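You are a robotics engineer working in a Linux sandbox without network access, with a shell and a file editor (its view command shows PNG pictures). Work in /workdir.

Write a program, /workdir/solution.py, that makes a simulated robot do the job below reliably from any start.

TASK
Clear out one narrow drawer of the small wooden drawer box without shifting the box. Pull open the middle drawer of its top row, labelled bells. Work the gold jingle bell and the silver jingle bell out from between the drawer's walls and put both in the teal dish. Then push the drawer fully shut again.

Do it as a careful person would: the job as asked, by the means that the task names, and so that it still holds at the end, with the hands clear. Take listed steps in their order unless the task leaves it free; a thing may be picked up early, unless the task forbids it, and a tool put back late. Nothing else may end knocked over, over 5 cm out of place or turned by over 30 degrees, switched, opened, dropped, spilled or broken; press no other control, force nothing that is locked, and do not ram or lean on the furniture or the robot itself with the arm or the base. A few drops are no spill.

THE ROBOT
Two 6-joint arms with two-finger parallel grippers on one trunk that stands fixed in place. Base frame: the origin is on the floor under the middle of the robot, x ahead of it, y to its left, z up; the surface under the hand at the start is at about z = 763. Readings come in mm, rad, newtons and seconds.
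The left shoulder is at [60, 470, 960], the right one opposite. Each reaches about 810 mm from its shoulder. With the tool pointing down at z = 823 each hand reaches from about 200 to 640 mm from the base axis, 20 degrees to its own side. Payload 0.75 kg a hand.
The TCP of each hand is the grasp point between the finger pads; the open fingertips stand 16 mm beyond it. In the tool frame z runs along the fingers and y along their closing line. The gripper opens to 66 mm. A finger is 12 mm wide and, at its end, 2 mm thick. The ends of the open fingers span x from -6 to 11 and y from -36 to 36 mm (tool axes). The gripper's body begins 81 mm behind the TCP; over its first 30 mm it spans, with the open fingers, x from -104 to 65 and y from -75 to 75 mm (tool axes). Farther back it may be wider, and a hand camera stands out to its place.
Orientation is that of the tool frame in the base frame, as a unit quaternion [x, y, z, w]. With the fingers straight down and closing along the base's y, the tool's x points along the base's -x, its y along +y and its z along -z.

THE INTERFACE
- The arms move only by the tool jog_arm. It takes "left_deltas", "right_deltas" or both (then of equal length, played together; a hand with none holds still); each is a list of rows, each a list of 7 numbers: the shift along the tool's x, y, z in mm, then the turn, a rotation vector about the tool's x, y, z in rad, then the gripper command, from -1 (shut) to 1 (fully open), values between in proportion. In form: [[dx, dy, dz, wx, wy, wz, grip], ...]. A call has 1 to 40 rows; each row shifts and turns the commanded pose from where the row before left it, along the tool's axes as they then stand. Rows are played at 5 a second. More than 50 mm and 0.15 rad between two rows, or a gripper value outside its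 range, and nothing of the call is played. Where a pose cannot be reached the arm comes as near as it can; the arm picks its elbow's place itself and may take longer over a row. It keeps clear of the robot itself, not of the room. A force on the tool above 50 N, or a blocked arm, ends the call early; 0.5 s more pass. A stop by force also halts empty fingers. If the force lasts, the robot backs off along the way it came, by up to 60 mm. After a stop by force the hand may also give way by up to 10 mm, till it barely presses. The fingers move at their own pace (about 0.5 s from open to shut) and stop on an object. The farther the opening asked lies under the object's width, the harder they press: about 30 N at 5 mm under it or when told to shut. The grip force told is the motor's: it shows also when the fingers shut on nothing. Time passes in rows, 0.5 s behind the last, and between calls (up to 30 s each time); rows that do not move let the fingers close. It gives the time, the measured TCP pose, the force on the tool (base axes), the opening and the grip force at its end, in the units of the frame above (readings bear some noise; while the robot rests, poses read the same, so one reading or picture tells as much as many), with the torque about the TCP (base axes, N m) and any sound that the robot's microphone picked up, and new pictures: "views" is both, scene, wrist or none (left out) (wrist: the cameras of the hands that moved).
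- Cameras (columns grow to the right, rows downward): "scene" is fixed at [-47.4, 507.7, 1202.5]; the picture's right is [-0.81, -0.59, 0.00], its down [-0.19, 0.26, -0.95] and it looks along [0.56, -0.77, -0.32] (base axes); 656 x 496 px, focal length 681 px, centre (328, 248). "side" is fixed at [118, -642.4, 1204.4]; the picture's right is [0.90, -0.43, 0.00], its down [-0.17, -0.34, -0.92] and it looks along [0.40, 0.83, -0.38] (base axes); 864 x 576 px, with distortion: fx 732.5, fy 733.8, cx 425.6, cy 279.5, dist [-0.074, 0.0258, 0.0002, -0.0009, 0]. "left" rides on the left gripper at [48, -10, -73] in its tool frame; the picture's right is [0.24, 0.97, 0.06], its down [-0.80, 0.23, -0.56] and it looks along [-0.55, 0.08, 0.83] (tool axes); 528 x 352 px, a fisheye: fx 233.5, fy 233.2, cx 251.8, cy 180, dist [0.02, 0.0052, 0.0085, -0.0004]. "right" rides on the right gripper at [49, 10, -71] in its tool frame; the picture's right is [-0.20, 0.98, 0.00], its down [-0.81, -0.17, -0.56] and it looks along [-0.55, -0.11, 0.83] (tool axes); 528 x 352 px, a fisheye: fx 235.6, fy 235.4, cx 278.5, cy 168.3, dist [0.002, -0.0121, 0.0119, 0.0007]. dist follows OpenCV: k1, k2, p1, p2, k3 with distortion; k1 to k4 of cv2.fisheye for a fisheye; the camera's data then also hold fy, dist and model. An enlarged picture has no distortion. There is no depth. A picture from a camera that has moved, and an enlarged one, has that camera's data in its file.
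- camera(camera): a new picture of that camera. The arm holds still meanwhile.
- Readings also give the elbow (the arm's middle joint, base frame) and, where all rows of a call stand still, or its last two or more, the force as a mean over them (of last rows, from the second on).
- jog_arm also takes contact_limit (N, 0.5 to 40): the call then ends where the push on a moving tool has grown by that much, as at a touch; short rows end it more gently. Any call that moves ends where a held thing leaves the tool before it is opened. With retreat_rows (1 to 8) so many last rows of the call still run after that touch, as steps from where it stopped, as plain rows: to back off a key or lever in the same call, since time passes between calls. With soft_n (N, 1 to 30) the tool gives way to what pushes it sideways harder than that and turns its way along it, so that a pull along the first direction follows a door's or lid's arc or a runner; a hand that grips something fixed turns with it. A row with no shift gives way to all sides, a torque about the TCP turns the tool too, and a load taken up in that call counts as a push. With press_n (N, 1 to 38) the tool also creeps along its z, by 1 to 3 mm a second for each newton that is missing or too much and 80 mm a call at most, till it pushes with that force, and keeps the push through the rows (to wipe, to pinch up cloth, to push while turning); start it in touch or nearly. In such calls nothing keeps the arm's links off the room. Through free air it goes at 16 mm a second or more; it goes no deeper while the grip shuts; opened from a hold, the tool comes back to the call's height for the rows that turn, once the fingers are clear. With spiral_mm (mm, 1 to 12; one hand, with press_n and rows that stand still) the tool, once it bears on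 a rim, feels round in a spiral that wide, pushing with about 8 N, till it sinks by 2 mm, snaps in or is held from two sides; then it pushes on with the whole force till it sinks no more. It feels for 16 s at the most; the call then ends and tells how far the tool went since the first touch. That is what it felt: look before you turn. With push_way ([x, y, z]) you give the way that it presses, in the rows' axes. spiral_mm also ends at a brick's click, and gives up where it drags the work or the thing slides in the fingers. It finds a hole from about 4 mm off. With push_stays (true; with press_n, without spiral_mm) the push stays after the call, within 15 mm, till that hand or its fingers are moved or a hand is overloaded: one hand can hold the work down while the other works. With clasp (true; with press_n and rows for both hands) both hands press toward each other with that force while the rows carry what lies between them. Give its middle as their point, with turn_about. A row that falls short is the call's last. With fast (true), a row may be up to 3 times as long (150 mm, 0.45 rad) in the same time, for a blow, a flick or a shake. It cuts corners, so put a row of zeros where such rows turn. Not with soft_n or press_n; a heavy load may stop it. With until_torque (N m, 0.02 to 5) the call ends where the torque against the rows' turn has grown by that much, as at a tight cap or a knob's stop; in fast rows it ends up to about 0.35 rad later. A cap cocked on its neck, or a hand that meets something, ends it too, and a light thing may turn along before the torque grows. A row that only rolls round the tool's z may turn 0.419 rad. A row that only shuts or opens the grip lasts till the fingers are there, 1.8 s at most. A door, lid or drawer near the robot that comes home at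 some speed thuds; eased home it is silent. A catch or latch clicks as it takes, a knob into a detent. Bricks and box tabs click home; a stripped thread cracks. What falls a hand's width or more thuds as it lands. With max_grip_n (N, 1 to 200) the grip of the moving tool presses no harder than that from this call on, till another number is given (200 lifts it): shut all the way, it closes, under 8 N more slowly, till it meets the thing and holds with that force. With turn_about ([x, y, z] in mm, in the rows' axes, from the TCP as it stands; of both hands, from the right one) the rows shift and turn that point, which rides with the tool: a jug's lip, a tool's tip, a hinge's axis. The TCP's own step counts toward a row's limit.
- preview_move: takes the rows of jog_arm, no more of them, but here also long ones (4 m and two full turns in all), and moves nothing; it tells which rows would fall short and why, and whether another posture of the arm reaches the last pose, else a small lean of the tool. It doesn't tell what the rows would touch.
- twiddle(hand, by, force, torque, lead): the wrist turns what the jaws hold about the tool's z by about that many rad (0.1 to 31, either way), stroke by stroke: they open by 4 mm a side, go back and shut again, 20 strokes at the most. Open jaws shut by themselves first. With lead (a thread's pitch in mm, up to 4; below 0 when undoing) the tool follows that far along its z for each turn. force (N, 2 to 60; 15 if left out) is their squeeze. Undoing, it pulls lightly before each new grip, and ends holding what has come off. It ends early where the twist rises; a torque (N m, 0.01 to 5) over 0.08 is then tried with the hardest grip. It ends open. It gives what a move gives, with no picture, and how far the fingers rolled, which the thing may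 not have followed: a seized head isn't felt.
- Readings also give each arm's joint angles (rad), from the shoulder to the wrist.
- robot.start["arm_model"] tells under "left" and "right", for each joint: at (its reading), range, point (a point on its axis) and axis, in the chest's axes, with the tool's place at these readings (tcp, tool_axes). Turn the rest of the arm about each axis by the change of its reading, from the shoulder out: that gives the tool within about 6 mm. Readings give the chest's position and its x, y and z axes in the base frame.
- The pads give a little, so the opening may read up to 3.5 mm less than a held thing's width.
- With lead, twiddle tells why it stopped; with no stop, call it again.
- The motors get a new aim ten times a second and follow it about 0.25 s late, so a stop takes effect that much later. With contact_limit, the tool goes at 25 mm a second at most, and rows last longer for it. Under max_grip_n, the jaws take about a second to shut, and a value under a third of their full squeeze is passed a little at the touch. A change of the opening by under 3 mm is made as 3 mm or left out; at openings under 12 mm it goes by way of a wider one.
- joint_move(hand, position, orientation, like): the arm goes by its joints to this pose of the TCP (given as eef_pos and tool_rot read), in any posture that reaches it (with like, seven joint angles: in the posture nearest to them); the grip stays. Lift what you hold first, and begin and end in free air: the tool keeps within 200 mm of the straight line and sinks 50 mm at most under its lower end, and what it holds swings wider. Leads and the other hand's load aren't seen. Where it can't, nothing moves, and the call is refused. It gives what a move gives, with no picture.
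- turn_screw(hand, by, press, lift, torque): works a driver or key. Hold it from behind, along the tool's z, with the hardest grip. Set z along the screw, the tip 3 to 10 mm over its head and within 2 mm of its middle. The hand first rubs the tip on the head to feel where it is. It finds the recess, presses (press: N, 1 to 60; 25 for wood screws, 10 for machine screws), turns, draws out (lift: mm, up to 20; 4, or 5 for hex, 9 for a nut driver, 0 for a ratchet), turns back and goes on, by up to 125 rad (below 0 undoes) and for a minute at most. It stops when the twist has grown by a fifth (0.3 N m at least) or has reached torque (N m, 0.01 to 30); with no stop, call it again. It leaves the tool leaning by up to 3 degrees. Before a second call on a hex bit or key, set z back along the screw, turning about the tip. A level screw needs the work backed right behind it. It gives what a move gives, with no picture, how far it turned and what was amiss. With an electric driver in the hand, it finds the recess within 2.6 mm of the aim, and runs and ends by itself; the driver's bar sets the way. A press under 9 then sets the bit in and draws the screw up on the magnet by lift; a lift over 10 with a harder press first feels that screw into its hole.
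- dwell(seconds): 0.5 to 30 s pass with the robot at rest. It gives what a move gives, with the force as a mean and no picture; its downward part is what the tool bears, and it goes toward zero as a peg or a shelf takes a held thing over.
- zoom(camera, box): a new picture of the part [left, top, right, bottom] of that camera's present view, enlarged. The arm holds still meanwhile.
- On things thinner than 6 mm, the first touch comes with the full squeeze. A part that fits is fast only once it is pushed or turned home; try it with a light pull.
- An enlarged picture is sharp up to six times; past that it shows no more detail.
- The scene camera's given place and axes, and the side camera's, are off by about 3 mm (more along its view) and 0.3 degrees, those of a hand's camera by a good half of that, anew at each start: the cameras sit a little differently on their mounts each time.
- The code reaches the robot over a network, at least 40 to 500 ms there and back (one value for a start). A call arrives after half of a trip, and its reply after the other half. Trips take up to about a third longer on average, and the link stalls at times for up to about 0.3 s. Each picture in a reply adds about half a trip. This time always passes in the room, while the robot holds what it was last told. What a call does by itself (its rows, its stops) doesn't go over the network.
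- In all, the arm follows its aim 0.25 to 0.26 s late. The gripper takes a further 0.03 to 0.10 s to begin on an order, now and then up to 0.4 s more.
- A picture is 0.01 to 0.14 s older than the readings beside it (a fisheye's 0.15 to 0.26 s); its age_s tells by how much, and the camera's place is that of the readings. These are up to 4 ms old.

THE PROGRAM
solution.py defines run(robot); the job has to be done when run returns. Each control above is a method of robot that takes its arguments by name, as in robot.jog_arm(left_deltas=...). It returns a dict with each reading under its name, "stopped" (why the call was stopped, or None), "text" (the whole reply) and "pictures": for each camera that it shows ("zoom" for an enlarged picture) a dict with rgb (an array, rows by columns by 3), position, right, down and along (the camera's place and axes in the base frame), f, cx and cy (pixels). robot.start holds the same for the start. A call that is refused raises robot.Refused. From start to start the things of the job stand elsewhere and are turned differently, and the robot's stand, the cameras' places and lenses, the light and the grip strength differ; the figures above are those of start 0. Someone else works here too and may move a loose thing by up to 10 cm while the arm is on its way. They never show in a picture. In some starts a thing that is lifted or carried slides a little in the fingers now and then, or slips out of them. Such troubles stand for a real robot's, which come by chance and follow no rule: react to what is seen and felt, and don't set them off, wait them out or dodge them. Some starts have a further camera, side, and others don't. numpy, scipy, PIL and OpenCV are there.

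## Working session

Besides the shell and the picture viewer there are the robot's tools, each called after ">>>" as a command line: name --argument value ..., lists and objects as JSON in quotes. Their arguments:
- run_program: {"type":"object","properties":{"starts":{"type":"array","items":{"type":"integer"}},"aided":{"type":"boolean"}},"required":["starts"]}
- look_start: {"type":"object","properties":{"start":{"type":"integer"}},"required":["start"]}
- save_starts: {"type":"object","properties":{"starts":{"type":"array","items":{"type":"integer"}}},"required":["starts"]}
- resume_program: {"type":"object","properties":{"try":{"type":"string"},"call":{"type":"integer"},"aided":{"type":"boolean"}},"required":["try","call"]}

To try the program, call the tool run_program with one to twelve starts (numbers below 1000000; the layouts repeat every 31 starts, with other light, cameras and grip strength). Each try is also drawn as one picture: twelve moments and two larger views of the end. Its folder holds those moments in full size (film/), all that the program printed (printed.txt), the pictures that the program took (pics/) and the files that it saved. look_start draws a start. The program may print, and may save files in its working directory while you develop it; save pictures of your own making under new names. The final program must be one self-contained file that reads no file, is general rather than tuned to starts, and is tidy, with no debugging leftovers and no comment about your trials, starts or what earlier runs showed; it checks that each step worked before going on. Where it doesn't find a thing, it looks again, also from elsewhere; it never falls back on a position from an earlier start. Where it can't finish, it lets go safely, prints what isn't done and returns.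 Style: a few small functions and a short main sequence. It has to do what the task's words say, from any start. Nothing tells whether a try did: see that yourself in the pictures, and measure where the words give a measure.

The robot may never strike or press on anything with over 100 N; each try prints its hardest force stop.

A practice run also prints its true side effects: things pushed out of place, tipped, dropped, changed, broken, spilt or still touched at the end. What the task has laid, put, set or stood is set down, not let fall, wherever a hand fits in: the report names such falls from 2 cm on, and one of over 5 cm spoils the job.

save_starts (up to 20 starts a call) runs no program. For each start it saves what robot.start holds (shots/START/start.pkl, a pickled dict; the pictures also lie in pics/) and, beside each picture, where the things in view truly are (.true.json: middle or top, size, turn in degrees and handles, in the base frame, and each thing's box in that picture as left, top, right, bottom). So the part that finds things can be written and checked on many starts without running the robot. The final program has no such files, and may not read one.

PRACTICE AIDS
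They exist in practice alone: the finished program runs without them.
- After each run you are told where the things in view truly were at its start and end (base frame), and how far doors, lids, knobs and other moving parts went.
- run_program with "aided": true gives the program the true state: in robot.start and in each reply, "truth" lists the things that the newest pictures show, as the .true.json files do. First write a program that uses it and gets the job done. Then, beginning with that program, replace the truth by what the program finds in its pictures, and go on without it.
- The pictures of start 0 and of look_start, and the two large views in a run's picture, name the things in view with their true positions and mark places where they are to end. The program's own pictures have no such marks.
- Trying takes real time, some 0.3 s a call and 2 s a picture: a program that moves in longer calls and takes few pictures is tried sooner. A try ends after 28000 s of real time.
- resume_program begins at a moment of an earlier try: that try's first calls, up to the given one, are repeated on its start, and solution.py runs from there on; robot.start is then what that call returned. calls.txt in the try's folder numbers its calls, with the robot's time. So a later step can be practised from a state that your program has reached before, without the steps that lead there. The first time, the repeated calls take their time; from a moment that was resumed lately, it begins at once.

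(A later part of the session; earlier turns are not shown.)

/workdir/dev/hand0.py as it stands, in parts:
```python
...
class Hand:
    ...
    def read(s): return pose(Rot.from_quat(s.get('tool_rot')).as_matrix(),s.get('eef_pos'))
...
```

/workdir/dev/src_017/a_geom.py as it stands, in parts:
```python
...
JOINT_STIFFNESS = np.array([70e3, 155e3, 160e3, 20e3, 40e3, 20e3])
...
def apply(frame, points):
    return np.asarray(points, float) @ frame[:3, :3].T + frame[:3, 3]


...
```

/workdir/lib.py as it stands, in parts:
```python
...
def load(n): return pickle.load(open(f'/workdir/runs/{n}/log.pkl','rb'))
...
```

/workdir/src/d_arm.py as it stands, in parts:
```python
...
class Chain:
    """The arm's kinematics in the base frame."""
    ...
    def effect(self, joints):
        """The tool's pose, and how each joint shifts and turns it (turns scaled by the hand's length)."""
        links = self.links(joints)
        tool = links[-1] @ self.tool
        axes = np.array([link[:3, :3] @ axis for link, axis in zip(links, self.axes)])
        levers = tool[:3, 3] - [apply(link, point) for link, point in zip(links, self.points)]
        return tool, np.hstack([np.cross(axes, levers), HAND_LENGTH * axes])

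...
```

View /workdir/runs/019_start2033/film.png

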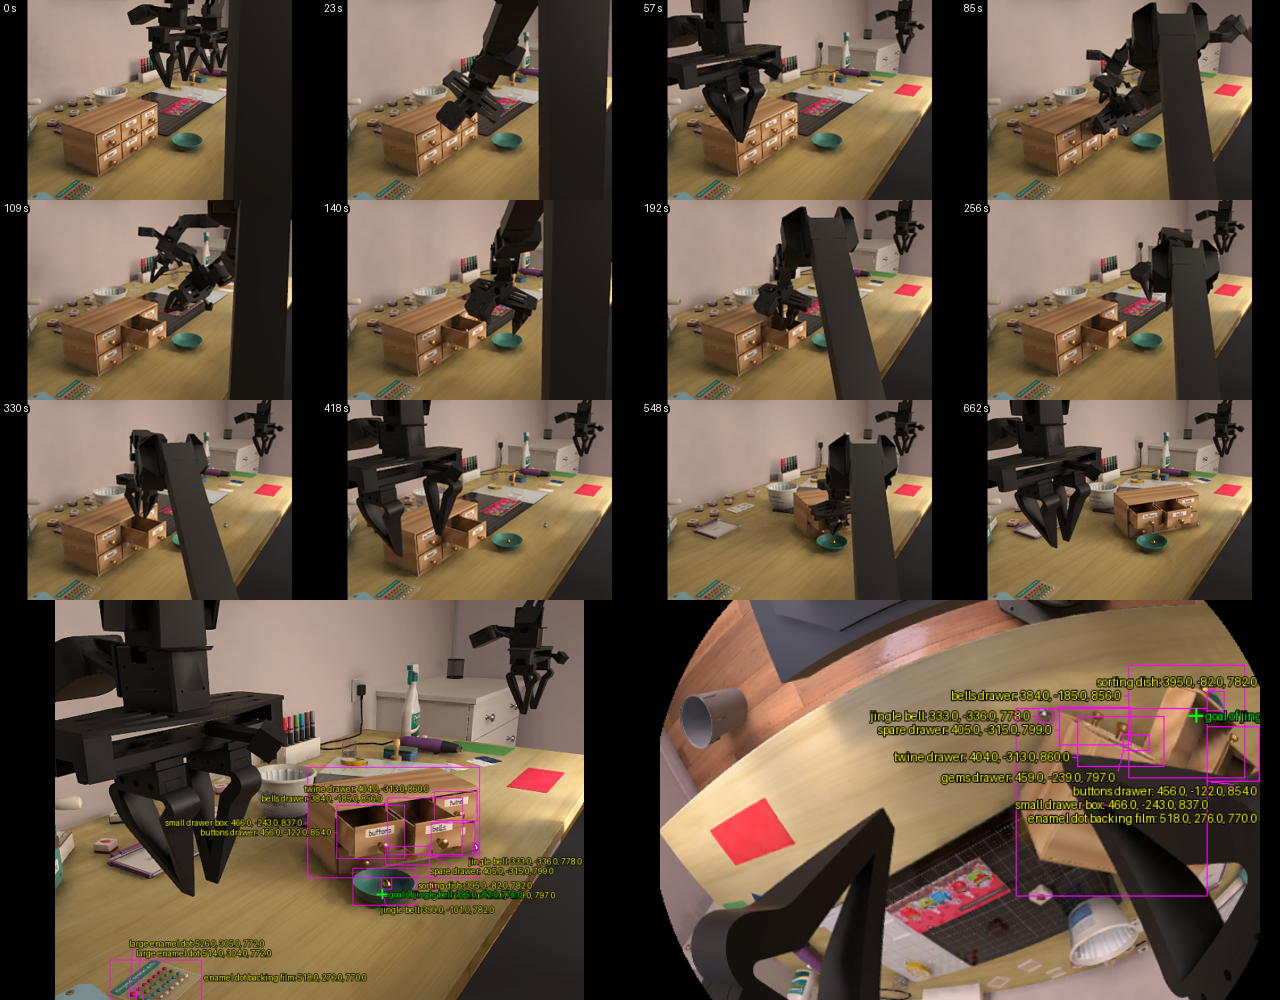

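```bash
cd /workdir && awk '/## grasp/{c++} c==1' runs/019_start2033/out.txt | cut -c1-150 | head -40
```

```text
## grasp left [-30.4 -29.6  -7.    8.8] merit -2.9
  move l [-47.2  -5.5  75.2] err [ 0.2  1.3 -1.1] F [-17.8  17.2  -4.2] gap 22.8 t 189.3 # 89
  sight 12 False chi 1 jump [0. 0. 0.] box [530.6  67.2 858. ] zeros [  0.2  -1.3  -4.  -38.  -14.    1.9] mount [ 0.2 -1.3  0.5]
  move l [-38.4 -16.5  30.9] err [ 0.6 -0.1 -0.6] F [-16.7  17.1  -0.5] gap 22.8 t 191.8 # 91
  move l [-35.3 -20.3  15.6] err [ 0.8  0.1 -0.1] F [-17.9  17.    0.4] gap 22.8 t 193.7 # 92
  move l [-33.  -23.2   4.2] err [0.9 0.5 0.8] F [-12.8  12.7   1.9] gap 22.8 t 195.6 # 93
  grip 0 15.0 33.8
  move l [-36.8 -18.4  23.3] err [ 0.3 -0.4  1. ] F [ 19.4 -19.1  -3. ] gap 15.0 t 199.1 # 95
  move l [-47.2  -5.5  75.2] err [ 0.3  0.8 -0.7] F [ 16.1 -15.3  -1.6] gap 15.0 t 201.4 # 96
  plan left [-113.  -141.   -73.5    8.8] merit -1.2 [ 27.6  16.1 144.2   3.6   0.   12.7  10.   -9.8   1. ] room 8.6
  move l [-111.5 -146.3   73.9] err [ 0.7  1.  -1.1] F [-5.3  9.9  1.4] gap 15.0 t 212.4 # 98
  dish 0.31 [-119. -147.  -59.] 40.0 colour 0.12 -0.04
  move l [-111.5 -146.3   73.9] err [-0.1 -0.4 -0.8] F [ 1.5 -6.2  0.5] gap 15.0 t 214.5 # 100
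  plan left [-119.  -147.   -73.5    8.8] merit -1.9 [ 27.5  11.6 158.9   3.6   0.   12.7  10.3  -7.8   1.1] room 4.8
  move l [-116.1 -149.    74.4] err [1.1 0.8 0.5] F [  4.9 -10.8  -5. ] gap 15.0 t 216.8 # 101
  dish 0.29 [-120. -141.  -59.] 40.0 colour 0.21 0.06
  move l [-116.1 -149.    74.4] err [-0.1 -0.3  0.2] F [  5.4 -11.2   0.9] gap 15.0 t 219.0 # 103
  move l [-163.6 -124.1   81.2] err [-0.3  0.1 -0.7] F [-12.7  23.4  -3.5] gap 14.1 t 230.1 # 105
  sight 49 True chi 8 jump [-0.9  0.3 -0.3] box [531.2  66.3 856. ] zeros [  1.1   3.8  -6.6 -38.2 -14.7   5.2] mount [ 0.2 -1.4  1.1]
  dish 0.78 [-111. -143.  -59.] 49.0 colour 0.45 0.31
  move l [-116.1 -149.    74.4] err [1.  1.  0.4] F [  7.4 -12.3  -2.4] gap 14.1 t 241.9 # 108
  plan left [-111.  -143.   -73.5    8.8] merit -1.2 [ 28.5  16.1 143.    3.6   0.   12.7   9.6 -10.2   1. ] room 8.6
SOUND heard thud
STOP stopped in row 4 (left hand): the held thing left the tool; the commanded pose is now the measured one
  move l [-110.1 -148.6   73.9] err [ 1.2  0.2 -3.4] F [  9.8 -17.4   3.1] gap 0.0 t 244.9 # 109
  dish 0.28 [-105. -142.  -59.] 46.0 colour -0.15 -0.35
  move l [-110.1 -148.6   73.9] err [-0.3 -0.4  7.2] F [-0.5  2.1 -8.8] gap 0.0 t 247.1 # 111
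  move l [-155.7 -120.2   81.8] err [-0.2 -0.5  0.7] F [-3.9  5.8  1. ] gap 66.0 t 257.5 # 113
  sight 43 False chi 657 jump [0. 0. 0.] box [531.2  66.3 856. ] zeros [  1.1   3.8  -6.6 -38.2 -14.7   5.2] mount [ 0.2 -1.4  1.1]
  dish 0.79 [-111. -143.  -59.] 49.0 colour 0.44 0.30
  move l [-110.1 -148.6   73.9] err [ 1.2 -0.3  1.7] F [ 15.7 -28.5   0.3] gap 66.0 t 269.1 # 116
  move l [-110.1 -148.6  -49.6] err [-0.4 -0.7  1.3] F [ 2.3 -5.2  4.4] gap 66.0 t 272.4 # 117
  move l [-110.1 -148.6  -63.6] err [-0.1 -1.5  4.6] F [-0.5  1.4  6.6] gap 65.7 t 274.3 # 118
  grip 23.0 23.4 0.1
  move l [-110.1 -148.6  -43.6] err [-0.3 -0.3 -1.9] F [-1.8  3.1 -9. ] gap 23.4 t 277.9 # 120
  move l [-110.1 -148.6   73.9] err [-1.2  0.4 -0.5] F [-1.3  2.8 -8.8] gap 23.4 t 280.0 # 121
  move l [-246.8  356.7  194. ] err [-0.5  0.2 -1.4] F [11.7 -4.   4.6] gap 23.4 t 290.8 # 123
  move r [-154.4 -168.4   82.8] err [-1.6  0.9 -8.6] F [ -9.8 -13.9  -0.1] gap 65.7 t 295.7 # 124
  sight 31 False chi 0 jump [0. 0. 0.] box [514.4  64.3 854.9] zeros [  1.   -3.9   8.7   4.9  21.  -13.2] mount [-1.2  0.1  0.9]
  dish 0.77 [-112. -143.  -59.] 49.0 colour 0.35 0.31
```

```bash
cd /workdir && grep -vE 'sight|dish|plan' runs/019_start2031/out.txt | awk '/grip 0/{c++} c>=1 && c<=2' | cut -c1-130 | head -60; grep -E 'label|sight.*True' runs/019_start2031/out.txt | awk '/label/{print p, $0} {p=$0}' | sed -E 's/.*box (\[[^]]*\]).*slide/\1/' | tr '\n' ';'
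```

```text
  grip 0 15.0 33.5
  move r [-19.4  -0.6   7.2] err [ 0.1 -0.1 -0. ] F [ 0.6  2.3 -0.1] gap 15.0 t 76.6 # 44
  move r [-100.1    0.     7.6] err [15.  -4.2 -0.9] F [20.2 22.5 -4.8] gap 15.0 t 81.5 # 45
  move r [-121.1    0.     7.6] err [15.5 -5.  -1.2] F [18.4 22.  -5.5] gap 15.0 t 89.7 # 46
  move r [-105.6   -5.     6.4] err [-0.  -0.1  0.2] F [1.7 0.6 0.6] gap 15.0 t 90.7 # 47
  grip 36 35.9 0.0
  move r [-131.3   -4.7   16.6] err [-0.1  1.  -1.4] F [ 6.8 17.9 -8.1] gap 35.9 t 93.5 # 49
  move r [-131.4   -3.7  105.2] err [-0.6  1.3 -2.9] F [-0.3 -1.2 -8.6] gap 35.9 t 95.0 # 50
  move l [ 41.2 103.6  64. ] err [-2.5  0.8 -0. ] F [-10.3   6.3  -3.8] gap 0.0 t 96.4 # 51
  move l [ 40.7 103.   82.5] err [-0.9  1.7 -0.7] F [-1.1  1.4 -8.5] gap 0.0 t 98.0 # 52
  move l [  7.7 125.6 131.7] err [0.1 0.9 0.6] F [ 15.2 -11.9  -0.7] gap 0.0 t 99.3 # 53
  move l [-239.3  401.7  217.4] err [ 1.4  1.2 -0.1] F [ 9.6 -4.2  3.6] gap 0.0 t 102.1 # 54
  move r [-181.1 -439.3  217.5] err [-1.1 -0.1 -0.9] F [10.7  3.8  3.6] gap 35.9 t 105.5 # 55
  move l [-139.    18.8  123. ] err [-0.6  1.1  1.5] F [-6.5 15.6 -0.6] gap 0.0 t 108.7 # 56
  label contrast 0.47 slide 71.1
  move l [-242.7  400.5  217.3] err [-0.4  1.1  0.5] F [10.7 -4.   4.7] gap 0.0 t 112.0 # 58
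  move r [-137.2  -26.1  123.3] err [-1.1  0.4 -0.5] F [ -5.3 -14.8   0.5] gap 35.9 t 115.4 # 59
  label contrast 0.47 slide 70.7
  move r [-145.6 -438.7  217.5] err [-0.7 -0.1 -2.1] F [10.4  2.2  2.6] gap 35.9 t 118.8 # 61
  move l [  7.2 124.8 131.7] err [1.1 1.6 0.4] F [-13.5  10.7  -1.7] gap 0.0 t 122.8 # 62
  move l [ 40.6 102.9  74.5] err [0.4 0.6 0.3] F [-15.   12.    0.2] gap 0.0 t 124.8 # 63
  move l [ 40.6 102.9  63.5] err [ 0.6 -0.1  1.7] F [ 3.7 -2.9  6.3] gap 0.0 t 126.1 # 64
  move l [ 40.6 102.9  62.5] err [0.3 0.6 1.3] F [ 14.5 -10.4  22.1] gap 0.0 t 127.5 # 65
  move r [-134.7   -0.    22.6] err [-1.5  1.6 -0. ] F [ -4.  -15.5   3.2] gap 35.9 t 132.3 # 66
  move r [-104.7    0.    10.6] err [-0.3  1.5 -1.1] F [ -6.2 -14.8   3.8] gap 35.9 t 134.0 # 67
  move r [-104.7   -0.4   10.9] err [-0.3  3.1 -1.4] F [ 3.3 12.6 -6.7] gap 35.9 t 135.0 # 68
  move r [-104.5   -1.8   11.7] err [-0.5  3.4 -1.3] F [ 4.3 18.1 -7.6] gap 35.9 t 136.0 # 69
  move r [-104.3   -2.9   11.8] err [ 0.1  2.4 -0.6] F [ 5.7 18.  -6.6] gap 35.9 t 136.9 # 70
  move r [-89.7   0.    7.6] err [-0.7  1.9  0. ] F [ -5.9 -15.3   3.9] gap 35.9 t 138.7 # 72
  move r [-89.5  -0.6   7.6] err [-1.   2.2  0. ] F [ 6.5 19.2 -7.9] gap 35.9 t 139.7 # 73
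  move r [-89.   -1.7   7.6] err [-0.7  2.   0.3] F [ 5.3 20.4 -5.9] gap 35.9 t 140.6 # 74
  grip 0 15.0 33.4
  move r [-89.7   0.2   7.8] err [-0.  0. -0.] F [2.9 6.6 0.6] gap 15.0 t 142.8 # 76
  move r [-101.1    0.     7.6] err [ 8.8 -2.   0.1] F [16.7 20.9 -5.4] gap 15.0 t 144.1 # 77
  move r [-122.1   -0.     7.6] err [16.8 -5.5 -0.2] F [19.6 17.8 -5.8] gap 15.0 t 150.9 # 78
  move r [-105.3   -5.5    7.4] err [ 0.  -0.2  0.3] F [-0.8 -5.4 -0.1] gap 15.0 t 151.9 # 79
  grip 36 36.1 0.1
  move r [-130.6   -5.9   17.4] err [0.  0.9 1.1] F [ 5.6 17.4 -8.7] gap 36.1 t 154.6 # 81
  move r [-130.6   -5.1  108.5] err [-0.2 -0.5 -0.2] F [ 0.   0.1 -8.6] gap 36.1 t 156.2 # 82
  move l [ 40.9 103.5  63.8] err [-1.9 -1.  -0. ] F [-1.7 -0.4 -0.7] gap 0.0 t 157.6 # 83
  move l [ 40.6 102.9  82.5] err [-0.6  0.8 -1.4] F [-1.5  1.2 -8.1] gap 0.0 t 159.2 # 84
  move l [  7.2 124.8 131.7] err [ 0.5  0.2 -1.1] F [ 15.8 -11.9  -1.5] gap 0.0 t 160.5 # 85
  move l [-242.7  400.5  217.3] err [-0.1  0.8 -0.1] F [10.1 -3.7  3.7] gap 0.0 t 163.3 # 86
  move r [-144.9 -437.8  217.3] err [-3.7 -0.5 -0.6] F [8.6 2.9 1.8] gap 36.1 t 166.7 # 87
  move l [-139.    18.7  123. ] err [-1.3 -0.4  0.3] F [-4.7 12.1  0.6] gap 0.0 t 169.9 # 88
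  label contrast 0.47 slide 80.3
  move l [-236.2  405.7  217.6] err [-1.7 -0.2  0.9] F [ 7.8 -3.2  1.9] gap 0.0 t 173.0 # 90
  move r [-137.2  -26.1  123.2] err [-1.5 -0.3  1. ] F [ -4.3 -15.2   0.7] gap 36.1 t 176.4 # 91
  label contrast 0.47 slide 79.8
  move r [-139.8 -434.4  218. ] err [-4.3  1.  -0.3] F [9.  3.4 1.5] gap 36.1 t 179.8 # 93
  move l [  7.5 125.3 131.7] err [0.5 1.1 0.9] F [-13.3  10.4  -1.2] gap 0.0 t 183.7 # 94
  move l [ 40.7 102.9  74.5] err [-0.4  0.5 -0.7] F [-14.1  12.    1.3] gap 0.0 t 185.7 # 95
  move l [ 40.7 102.9  63.5] err [-0.1 -0.1 -0. ] F [ 3.3 -4.6  7.5] gap 0.0 t 187.1 # 96
  move l [ 40.7 102.9  62.5] err [0.1 0.3 1. ] F [ 4.  -3.8 18.7] gap 0.0 t 188.4 # 97
  move r [-143.9    0.    22.6] err [-0.8  0.8  0. ] F [ -3.  -15.5   4.4] gap 36.1 t 193.2 # 98
  move r [-113.9    0.    10.6] err [-0.1  1.4  2.2] F [ -5.  -14.6   2.9] gap 36.1 t 195.1 # 99
  move r [-113.9   -0.4   10. ] err [0.1 1.9 2.9] F [0.5 4.1 5.4] gap 36.1 t 196.1 # 100
  move r [-114.    -1.5    8.6] err [-0.4  2.7  2. ] F [ 2.1 11.6 -1.5] gap 36.1 t 197.0 # 101
  move r [-113.6   -2.3    8.6] err [0.5 1.3 2. ] F [ 3.   7.9 -2.7] gap 36.1 t 198.0 # 102
  move r [-114.1   -1.6    8.6] err [0.6 1.  2.1] F [-0.8  1.  -0.2] gap 36.1 t 199.0 # 103
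[476.4  12.4 833.4] 0.3;[494.1   3.5 832.7] 71.1;[460.3   5.6 832.5] 70.7;[488.1  -0.8 832.4] 80.3;[454.9   1.5 832. ] 79.8;[486.1  -1.8 832.3] 84.8;[453.   -1.3 832.1] 84.3;[452.6  -1.2 832.1] 84.4;[483.1  -2.6 832.3] 84.9;[450.4  -2.  832.1] 84.4;[480.4  -3.6 832.2] 84.9;[447.8  -3.8 832.2] 84.6;[477.9  -3.6 832.3] 84.9;[445.6  -4.9 832.2] 84.4;[445.2  -4.9 832.2] 84.6;[476.4  -5.2 832.2] 85.0;[444.2  -5.5 832.2] 84.7;[474.7  -5.1 832.2] 85.0;[442.9  -5.8 832.1] 84.8;[473.7  -6.4 832.3] 85.5;[441.5  -6.7 832.1] 85.0;[441.   -6.4 832.7] 84.9;[480.7   0.3 831.9] 12.9;[446.6   2.4 832.7] 12.9;[484.    5.1 831.8] 12.7;[451.4   5.9 832.8] 12.8;[491.7  12.1 831.8] 12.6;[458.7  12.2 832.7] 12.7;
```

```bash
cd /workdir && awk '/## grasp/{c++} c==1' runs/019_start2037/out.txt | cut -c1-150 | head -44; python - <<'EOF'
exec(open('lib.py').read())
L=load('019_start2037')
for i,(n,k,r) in enumerate(L):
    if 'out of reach' in r.get('text',''):
        print(i,n,r['text'][-500:]); print(np.round(k['first'],2).tolist(),np.round(k['q'],2).tolist(),np.round(k['reached'],2).tolist())
EOF
```

```text
## grasp left [-39.4 -11.6  -7.    7.9] merit -0.6
  move l [-47.8  -4.5  74.6] err [ 0.1  1.1 -0.2] F [-21.3  25.5  -5.6] gap 21.2 t 184.9 # 87
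  sight 3 False chi 1 jump [0. 0. 0.] box [489.9  29.8 840.3] zeros [-6.1 -1.1 -3.5 -8.1  2.9 18.6] mount [ 2.3 -0.6 -4.5]
  move l [-43.4  -6.5  31.4] err [0.2 0.3 0.9] F [ 4.9 -6.9  6.1] gap 21.2 t 187.5 # 89
  move l [-41.8  -7.3  15.5] err [ 0.2 -0.9  0.3] F [ 4.9 -6.3  6. ] gap 21.2 t 189.5 # 90
  move l [-40.6  -7.9   3.6] err [-0.7 -0.6  0.6] F [ 8.4 -9.9  6.2] gap 21.2 t 191.6 # 91
  grip 0 14.0 31.5
  move l [-42.6  -6.9  23.5] err [-0.6  0.8 -0.2] F [-2.1  3.4 -8.6] gap 14.0 t 195.3 # 93
  move l [-47.8  -4.5  74.6] err [-1.3  1.1 -0.6] F [-1.2  2.1 -8.9] gap 14.0 t 197.6 # 94
  plan left [-102.  -131.   -73.5    7.9] merit -2.2 [  26.3   -3.5 -146.4    3.2    0.    10.8   -1.2  -13.7    2.2] room 5.5
  move l [-104.9 -137.3   74.6] err [-1.1  0.3 -0.5] F [-16.1  29.6  -3.2] gap 14.0 t 201.3 # 95
  dish 0.53 [-102. -133.  -59.] 45.0 colour 0.07 0.07
  move l [-104.9 -137.3  -17.9] err [-0.7  0.4  1.6] F [ 1.5 -3.9  6.9] gap 14.0 t 204.6 # 97
  dish 0.51 [-101. -133.  -59.] 45.0 colour 0.02 -0.14
  move l [-104.9 -137.3  -48.9] err [ 0.7 -2.5 11.3] F [ 2.1 -5.7 11.6] gap 13.8 t 207.2 # 99
  move l [-104.9 -137.3  -62.9] err [ 0.9 -5.6 14.5] F [-10.1  14.1  13. ] gap 13.8 t 209.8 # 100
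STOP t: 212.6
left_eef_pos: [380.2, -115.4, 796.4]
left_tool_rot: [-0.64, 0.728, -0.233, -0.079]
left_ft_force: [6.5, -10.9, 3.6]
left_mean force: [-0.62, 0.44, 3.34]
left_moment: [1.62, 0.13, -0.1]
left_f
  grip 21.25 20.9 0.0
  move l [-104.9 -137.3  -42.9] err [ 0.3 -0.7 -2. ] F [  7.2 -16.1   2.7] gap 20.9 t 214.2 # 102
  move l [-104.9 -137.3   74.6] err [  2.5   9.5 -26. ] F [-2.4  4.2 -8.7] gap 20.9 t 216.3 # 103
  move l [-214.   388.   209.7] err [ -5.5   7.5 -25.5] F [ 0.3 -1.2 -9.2] gap 20.9 t 221.5 # 104
  move r [-147.8 -158.9   76.5] err [ 0.4  0.2 -0.7] F [ -9.7 -12.6  -0.1] gap 66.0 t 226.7 # 105
  sight 25 False chi 3 jump [0. 0. 0.] box [494.2  26.9 842.2] zeros [ -3.7  -2.4   0.1  21.  -62.2 -16.4] mount [-1.8 -1.  -1.9]
  dish 0.86 [-102. -131.  -59.] 45.0 colour 0.56 0.53
  move r [-147.1 -159.1   76.6] err [ 1.2 -0.  -0.6] F [ 2.2  1.9 -0.4] gap 66.0 t 229.0 # 107
  sight 22 False chi 3 jump [0. 0. 0.] box [494.2  26.9 842.2] zeros [ -3.7  -2.4   0.1  21.  -62.2 -16.4] mount [-1.8 -1.  -1.9]
  move r [-146.2 -181.2   71.8] err [ 0.4  0.1 -1.8] F [ 9.7 12.4 -1.2] gap 66.0 t 232.1 # 110
  sight 14 False chi 3 jump [0. 0. 0.] box [494.2  26.9 842.2] zeros [ -3.7  -2.4   0.1  21.  -62.2 -16.4] mount [-1.8 -1.  -1.9]
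  bells near [-102.  -131.   -73.5] [-137.62, -169.25, -73.5, 8.38, 0.28] [-132.0, -153.38, -73.5, 7.38, 0.26] [-108.12, -105.62, -73.5, 9.0, 0.75] [-
  move r [-209.  -449.4  207.8] err [ 0.5 -0.4  0.5] F [ 0.1  1.3 -9.2] gap 66.0 t 238.5 # 113
  move l [-137.8   15.8  124.5] err [-2.8  1.3 -5.2] F [-5.7 17.  -1. ] gap 20.9 t 242.0 # 114
  sight 103 True chi 2 jump [-0.1 -9.3  0.1] box [489.8  35.  839.8] zeros [-6.2 -0.3 -3.6 -8.   2.8 19.2] mount [ 2.3 -0.6 -4.6]
  label contrast 0.53 slide 87.3
  move l [-224.8  376.5  210.2] err [ 0.6 -0.3 -1.9] F [12.3 -4.8  5.1] gap 20.9 t 246.1 # 116
  move r [  10.5 -129.3  131.7] err [ 1.1 -0.  -0.7] F [-14.5 -13.4  -2. ] gap 0.0 t 250.4 # 117
  move r [  41.  -103.4   74.5] err [-0.3 -0.9 -1.2] F [-17.2 -14.2  -2. ] gap 0.0 t 252.7 # 118
  move r [  41.  -103.4   63.5] err [0.6 0.3 1.4] F [4.4 5.2 6. ] gap 0.0 t 254.5 # 119
  move r [  41.  -103.4   62.5] err [-0.9 -1.1 -0.6] F [ 9.1  8.  11.5] gap 0.0 t 256.2 # 120
101 jog_arm , -427.0, 1052.7]
right_tool_rot: [0.007, 1.0, -0.015, -0.025]
right_ft_force: [-2.9, 1.0, -9.3]
right_mean force: [-2.46, 0.59, -9.25]
right_moment: [0.13, -0.27, -0.04]
right_finger_gap: 66.0
right_grasp_force: 0.1
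right_joint angles: [0.22, -0.442, 0.0, 2.028, -0.019, 1.611, 0.232]
right_elbow: [-13.0, -485.9, 1256.9]
left joints allow a turn about the tool's z of: [5.411, -0.524]
chest position: [-0.3, -0.1, 960.0]
chest axes: [[1.0, 0.0, 0.0001], [0.0, 1.0, 0.0001], [-0.0001, -0.0001, 1.0]]Traceback (most recent call last):
  File "<stdin>", line 5, in <module>
KeyError: 'first'
```

```bash
cd /workdir && cat > t33.py <<'EOF'
import glob,re,sys
for d in sorted(sum([glob.glob('runs/%s*'%p) for p in sys.argv[1:]],[])):
    out=[];cur=None
    for l in open(d+'/out.txt'):
        if '## grasp' in l: cur=[]
        m=re.search(r'gap ([\d.]+) t ([\d.]+)',l)
        if m and cur is not None:
            g,t=float(m[1]),float(m[2])
            if g<19: cur.append((g,t))
            elif cur:
                gs=[cur[0][0]]
                for g,_ in cur:
                    if abs(g-gs[-1])>0.25: gs.append(g)
                out.append('%s %.0fs'%(gs,cur[-1][1]-cur[0][1])); cur=None
    print(d[5:],*out)
EOF
python t33.py 013 017 018 019
```

```text
013_start11 [15.1] 12s
013_start12 [15.2] 18s [15.2] 13s [15.2] 17s
013_start17 [14.6] 14s [14.3] 22s
013_start21 [16.1] 15s [16.1] 9s [16.4] 9s [16.4] 8s [16.4] 9s [16.4] 9s [16.1, 16.4] 9s [16.4] 9s [16.4] 9s [16.4] 8s
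013_start25 [14.3] 12s [14.1] 15s
013_start29 [16.8] 8s [16.5] 12s [16.5, 16.2] 7s [16.5] 7s [16.8] 7s [16.8, 16.5] 10s [16.8] 7s [16.8] 10s [16.8] 58s [16.8] 7s
013_start30 [16.2] 12s [16.5] 16s
013_start4 [16.3] 17s [15.5] 23s
017_start11 [15.6] 17s [15.4] 18s
017_start21 [16.1] 27s [16.1] 14s
017_start29 [16.8] 12s [16.8] 12s
017_start9 [16.2] 12s [15.7] 13s
018_start1000 [14.4] 13s [14.4, 13.7] 12s
018_start1002 [16.2] 15s [16.2] 14s
018_start1009 [14.3, 13.9] 14s [13.9] 13s
018_start1012 [16.7] 11s [16.3] 10s
018_start1018 [13.9] 15s [14.2] 16s
018_start1020 [14.6] 11s [13.8] 12s
018_start993 [14.3] 14s [14.1, 13.8] 11s
018_start997 [14.0] 16s [14.0] 16s
019_start2015 [16.2] 11s [15.9] 12s
019_start2017 [15.4] 24s [14.8] 12s
019_start2018 [16.5, 16.2] 12s [16.2] 19s [16.0] 12s
019_start2021 [15.4] 16s [15.4] 12s
019_start2022 [15.8] 18s [15.4] 12s
019_start2028 [14.8] 12s [14.8] 12s
019_start2029 [14.4] 11s [14.0, 13.3] 11s
019_start2030 [16.1] 12s [15.8] 12s
019_start2031 [16.3] 25s [15.6] 11s
019_start2033 [15.0, 14.1, 0.0] 48s [15.3] 24s [9.9, 4.5, 5.7, 4.8, 8.4, 5.1, 4.2, 3.6, 2.7, 2.4] 33s
019_start2034 [16.4, 16.0] 18s [16.4, 16.0] 12s
019_start2037 [14.0] 14s [13.8] 19s
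```

```bash
cd /workdir && python - <<'EOF'
exec(open('lib.py').read())
L=load('019_start2037')
print([l for l in L[101][2]['text'].split('\n') if not l.startswith(('left_','right_','chest'))])
print(L[101][1])
for i in (97,99,100,101,102,103):
    r=L[i][2]; print(i,r['left_eef_pos'],r['left_joint angles'],r['left_ft_force'],r['left_moment'],r['left_elbow'], (np.round(L[i][1]['q']-L[i][1]['reached'],3).tolist() if 'q' in L[i][1] else ''))
T=L[99][1]['tool']; print(T[:3,:3].round(2).tolist(),T[:3,3])
for p in ([-95,-44,35],[-95,44,35],[-116,0,8],[0,-143,43],[0,-44,43],[-50,-44,30]):
    print(p,apply(inv(T),p))
EOF
ls runs/019_start2037/film
```

```text
['t: 212.6', "left hand out of reach, approached as far as the arm can: row 1 (row 1: the arm can't take that pose from this posture; short by 0.0 mm and 0.052 rad)", "left joints allow a turn about the tool's z of: [5.411, -0.524]"]
{'left_deltas': [[0.0, 0.0, 0.0, 4.193778419478353e-18, 1.2680775744320277e-17, -1.2749148922356509e-17, -0.3560606060606061], [0.0, 0.0, 0.0, 4.193778419478353e-18, 1.2680775744320277e-17, -5.8102550184492805e-18, -0.3560606060606061]]}
97 [378.1, -108.1, 822.3] [1.049, 0.976, 0.0, 0.857, 0.084, 0.853, 2.506] [1.5, -3.9, 6.9] [0.52, 0.07, 0.07] [201.0, 226.0, 1078.9] [-0.001, 0.005, -0.004, 0.003, -0.002, -0.002]
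99 [379.5, -111.0, 801.0] [1.049, 1.011, 0.0, 0.869, 0.086, 0.787, 2.489] [2.1, -5.7, 11.6] [1.54, 0.13, 0.13] [202.0, 222.1, 1068.8] [-0.002, 0.018, -0.001, 0.005, 0.0, 0.008]
100 [379.6, -114.0, 790.2] [1.051, 1.031, 0.0, 0.866, 0.093, 0.759, 2.487] [-10.1, 14.1, 13.0] [1.82, -0.07, 0.18] [203.0, 219.8, 1063.0] [-0.003, 0.019, 0.004, 0.0, 0.005, 0.008]
101 [380.2, -115.4, 796.4] [1.052, 1.026, 0.0, 0.859, 0.086, 0.766, 2.447] [6.5, -10.9, 3.6] [1.62, 0.13, -0.1] [202.0, 220.1, 1065.0] 
102 [379.2, -109.1, 793.7] [1.045, 0.998, 0.0, 0.927, 0.108, 0.721, 2.473] [7.2, -16.1, 2.7] [1.08, -0.15, -0.04] [203.0, 224.1, 1073.1] [0.003, 0.021, -0.062, -0.021, 0.08, 0.028]
103 [381.4, -99.3, 887.2] [1.035, 0.871, 0.0, 0.841, 0.089, 0.969, 2.513] [-2.4, 4.2, -8.7] [-0.32, -0.11, -0.02] [197.0, 239.9, 1108.0] [0.014, 0.033, -0.152, -0.016, 0.121, 0.011]
[[-0.09, -0.98, 0.19], [-0.91, 0.01, -0.42], [0.41, -0.21, -0.89]] [-104.2 -139.9  -37.6]
[-95, -44, 35] [ -58.   -23.5 -103.1]
[-95, 44, 35] [-137.8  -22.9 -140.1]
[-116, 0, 8] [-107.     3.  -101.6]
[0, -143, 43] [  26.1 -118.8  -50.7]
[0, -44, 43] [ -63.7 -118.1  -92.4]
[-50, -44, 30] [-64.3 -66.5 -90.2]
00_0s.png
01_25s.png
02_46s.png
03_75s.png
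04_99s.png
05_130s.png
06_162s.png
07_207s.png
08_261s.png
09_331s.png
10_393s.png
11_470s.png
```

View /workdir/runs/019_start2037/film.png

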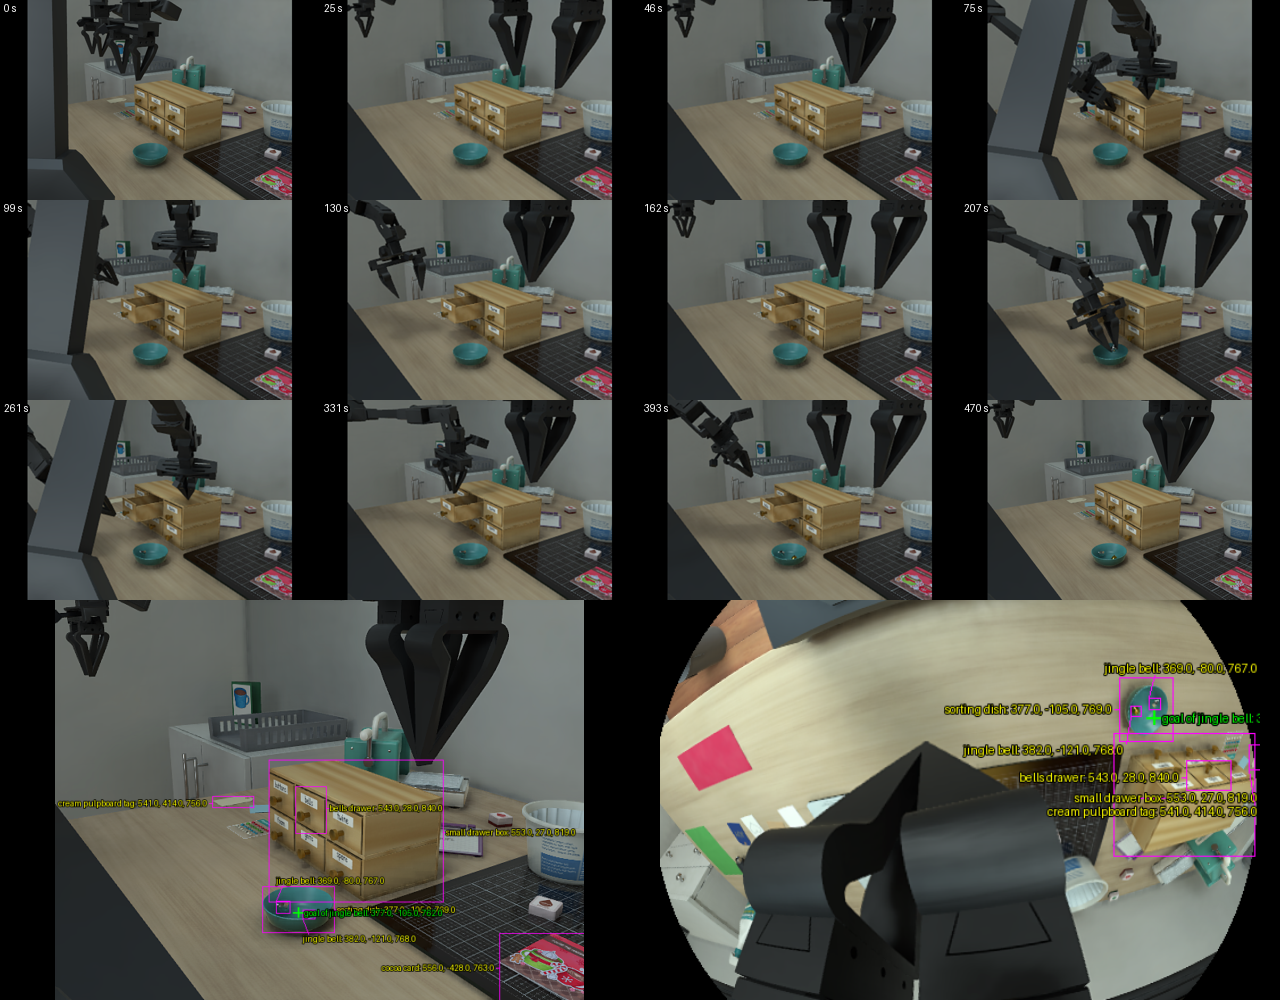

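```bash
cd /workdir
cat > t34.py <<'EOF'
exec(open('lib.py').read())
for d in sorted(sum([glob.glob('runs/%s*'%p) for p in sys.argv[1:]],[])):
    L=pickle.load(open(d+'/log.pkl','rb')); ch={s:Chain(L[0][2],s) for s in ('left','right')}; out=[]
    for i,(n,k,r) in enumerate(L):
        if 'goal' not in k: continue
        s='left' if 'left_deltas' in k else 'right'
        g=k['goal']
        if abs(g[1,3])<1e-3 and abs(g[2,3]-7.6)<0.1 and 13<r[s+'_finger_gap']<17 and k['step']==4:
            J=ch[s].effect(k['q'])[1][:,:3]; C=J.T@(J/JOINT_STIFFNESS[:,None])
            e=(k['tool']-g)[:3,3]
            out.append('%s lag %s f %.1f (c %.1f %.1f)'%(s[0],e[:2],e[0]/C[0,0],C[0,0],1/inv(C)[0,0]))
    print(d[5:],*out[:2])
EOF
python t34.py 017 018 019
```

```text
017_start11 r lag [ 0.3 -0.1] f 0.1 (c 3.1 1.2) r lag [-2.2  0.4] f -0.7 (c 3.0 1.0)
017_start21 l lag [ 1.4 -0.1] f 0.4 (c 3.2 1.2) l lag [-0.4 -0.5] f -0.1 (c 3.2 1.0)
017_start29 l lag [ 0.5 -0.4] f 0.2 (c 2.6 0.9) l lag [-1.8 -0.4] f -0.7 (c 2.7 0.8)
017_start9 l lag [ 1.3 -0.3] f 0.4 (c 3.3 1.8) l lag [-1.6 -0.1] f -0.5 (c 3.3 1.4)
018_start1000 r lag [0.3 1.9] f 0.1 (c 3.2 1.7) r lag [-0.4 -0.2] f -0.1 (c 3.2 1.4)
018_start1002 r lag [-0.3  0.6] f -0.1 (c 3.2 1.8) r lag [-1.7 -0.4] f -0.5 (c 3.2 1.5)
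018_start1009 l lag [-3.7 -0.1] f -1.9 (c 2.0 0.8) l lag [-3.6  0.9] f -1.7 (c 2.1 0.7)
018_start1012 l lag [ 1.1 -0.2] f 0.4 (c 3.0 1.8) l lag [-1.8  0. ] f -0.6 (c 3.0 1.5)
018_start1018 r lag [0.9 0.4] f 0.3 (c 3.6 1.3) r lag [-3.2 -0.4] f -0.9 (c 3.6 1.1)
018_start1020 l lag [ 2.4 -0.9] f 0.8 (c 3.2 1.7) l lag [-1.8  0.3] f -0.6 (c 3.2 1.4)
018_start993 l lag [ 2.9 -0.6] f 1.3 (c 2.2 0.9) l lag [-1.   0.3] f -0.5 (c 2.2 0.8)
018_start997 r lag [ 4.1 -0.6] f 1.4 (c 2.9 1.5) r lag [-3.5  0.5] f -1.2 (c 2.8 1.3)
019_start2015 l lag [ 2.6 -0. ] f 0.7 (c 3.5 1.5) l lag [1.7 0. ] f 0.5 (c 3.5 1.2)
019_start2017 l lag [ 3. -0.] f 0.9 (c 3.3 1.6) l lag [-1.4 -1. ] f -0.4 (c 3.3 1.3)
019_start2018 r lag [1.1 0.7] f 0.3 (c 3.7 1.6) r lag [-2.3 -0.1] f -0.6 (c 3.6 1.3)
019_start2021 r lag [-0.1  0.3] f -0.0 (c 3.1 1.7) r lag [ 0.3 -0.5] f 0.1 (c 3.0 1.4)
019_start2022 l lag [-0.1 -0.2] f -0.0 (c 3.3 1.3) l lag [ 0.3 -0.8] f 0.1 (c 3.3 1.1)
019_start2028 l lag [2.5 0.1] f 0.7 (c 3.6 1.8) l lag [0.6 0.5] f 0.2 (c 3.5 1.4)
019_start2029 l lag [3.6 0.6] f 1.0 (c 3.4 1.6) l lag [-1.9 -0.6] f -0.6 (c 3.4 1.3)
019_start2030 l lag [3.3 0.4] f 1.0 (c 3.3 1.5) l lag [-1.  -0.3] f -0.3 (c 3.3 1.2)
019_start2031 r lag [15.  -4.2] f 3.7 (c 4.0 1.9) r lag [ 8.8 -2. ] f 2.2 (c 4.0 2.1)
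019_start2033 l lag [ 0.4 -1. ] f 0.1 (c 2.9 1.2)
019_start2034 l lag [5.5 0.3] f 2.0 (c 2.8 1.3) l lag [-2.4 -0.5] f -0.9 (c 2.8 1.1)
019_start2037 l lag [1.  0.1] f 0.3 (c 3.3 1.5) l lag [ 0.3 -1.2] f 0.1 (c 3.2 1.5)
```

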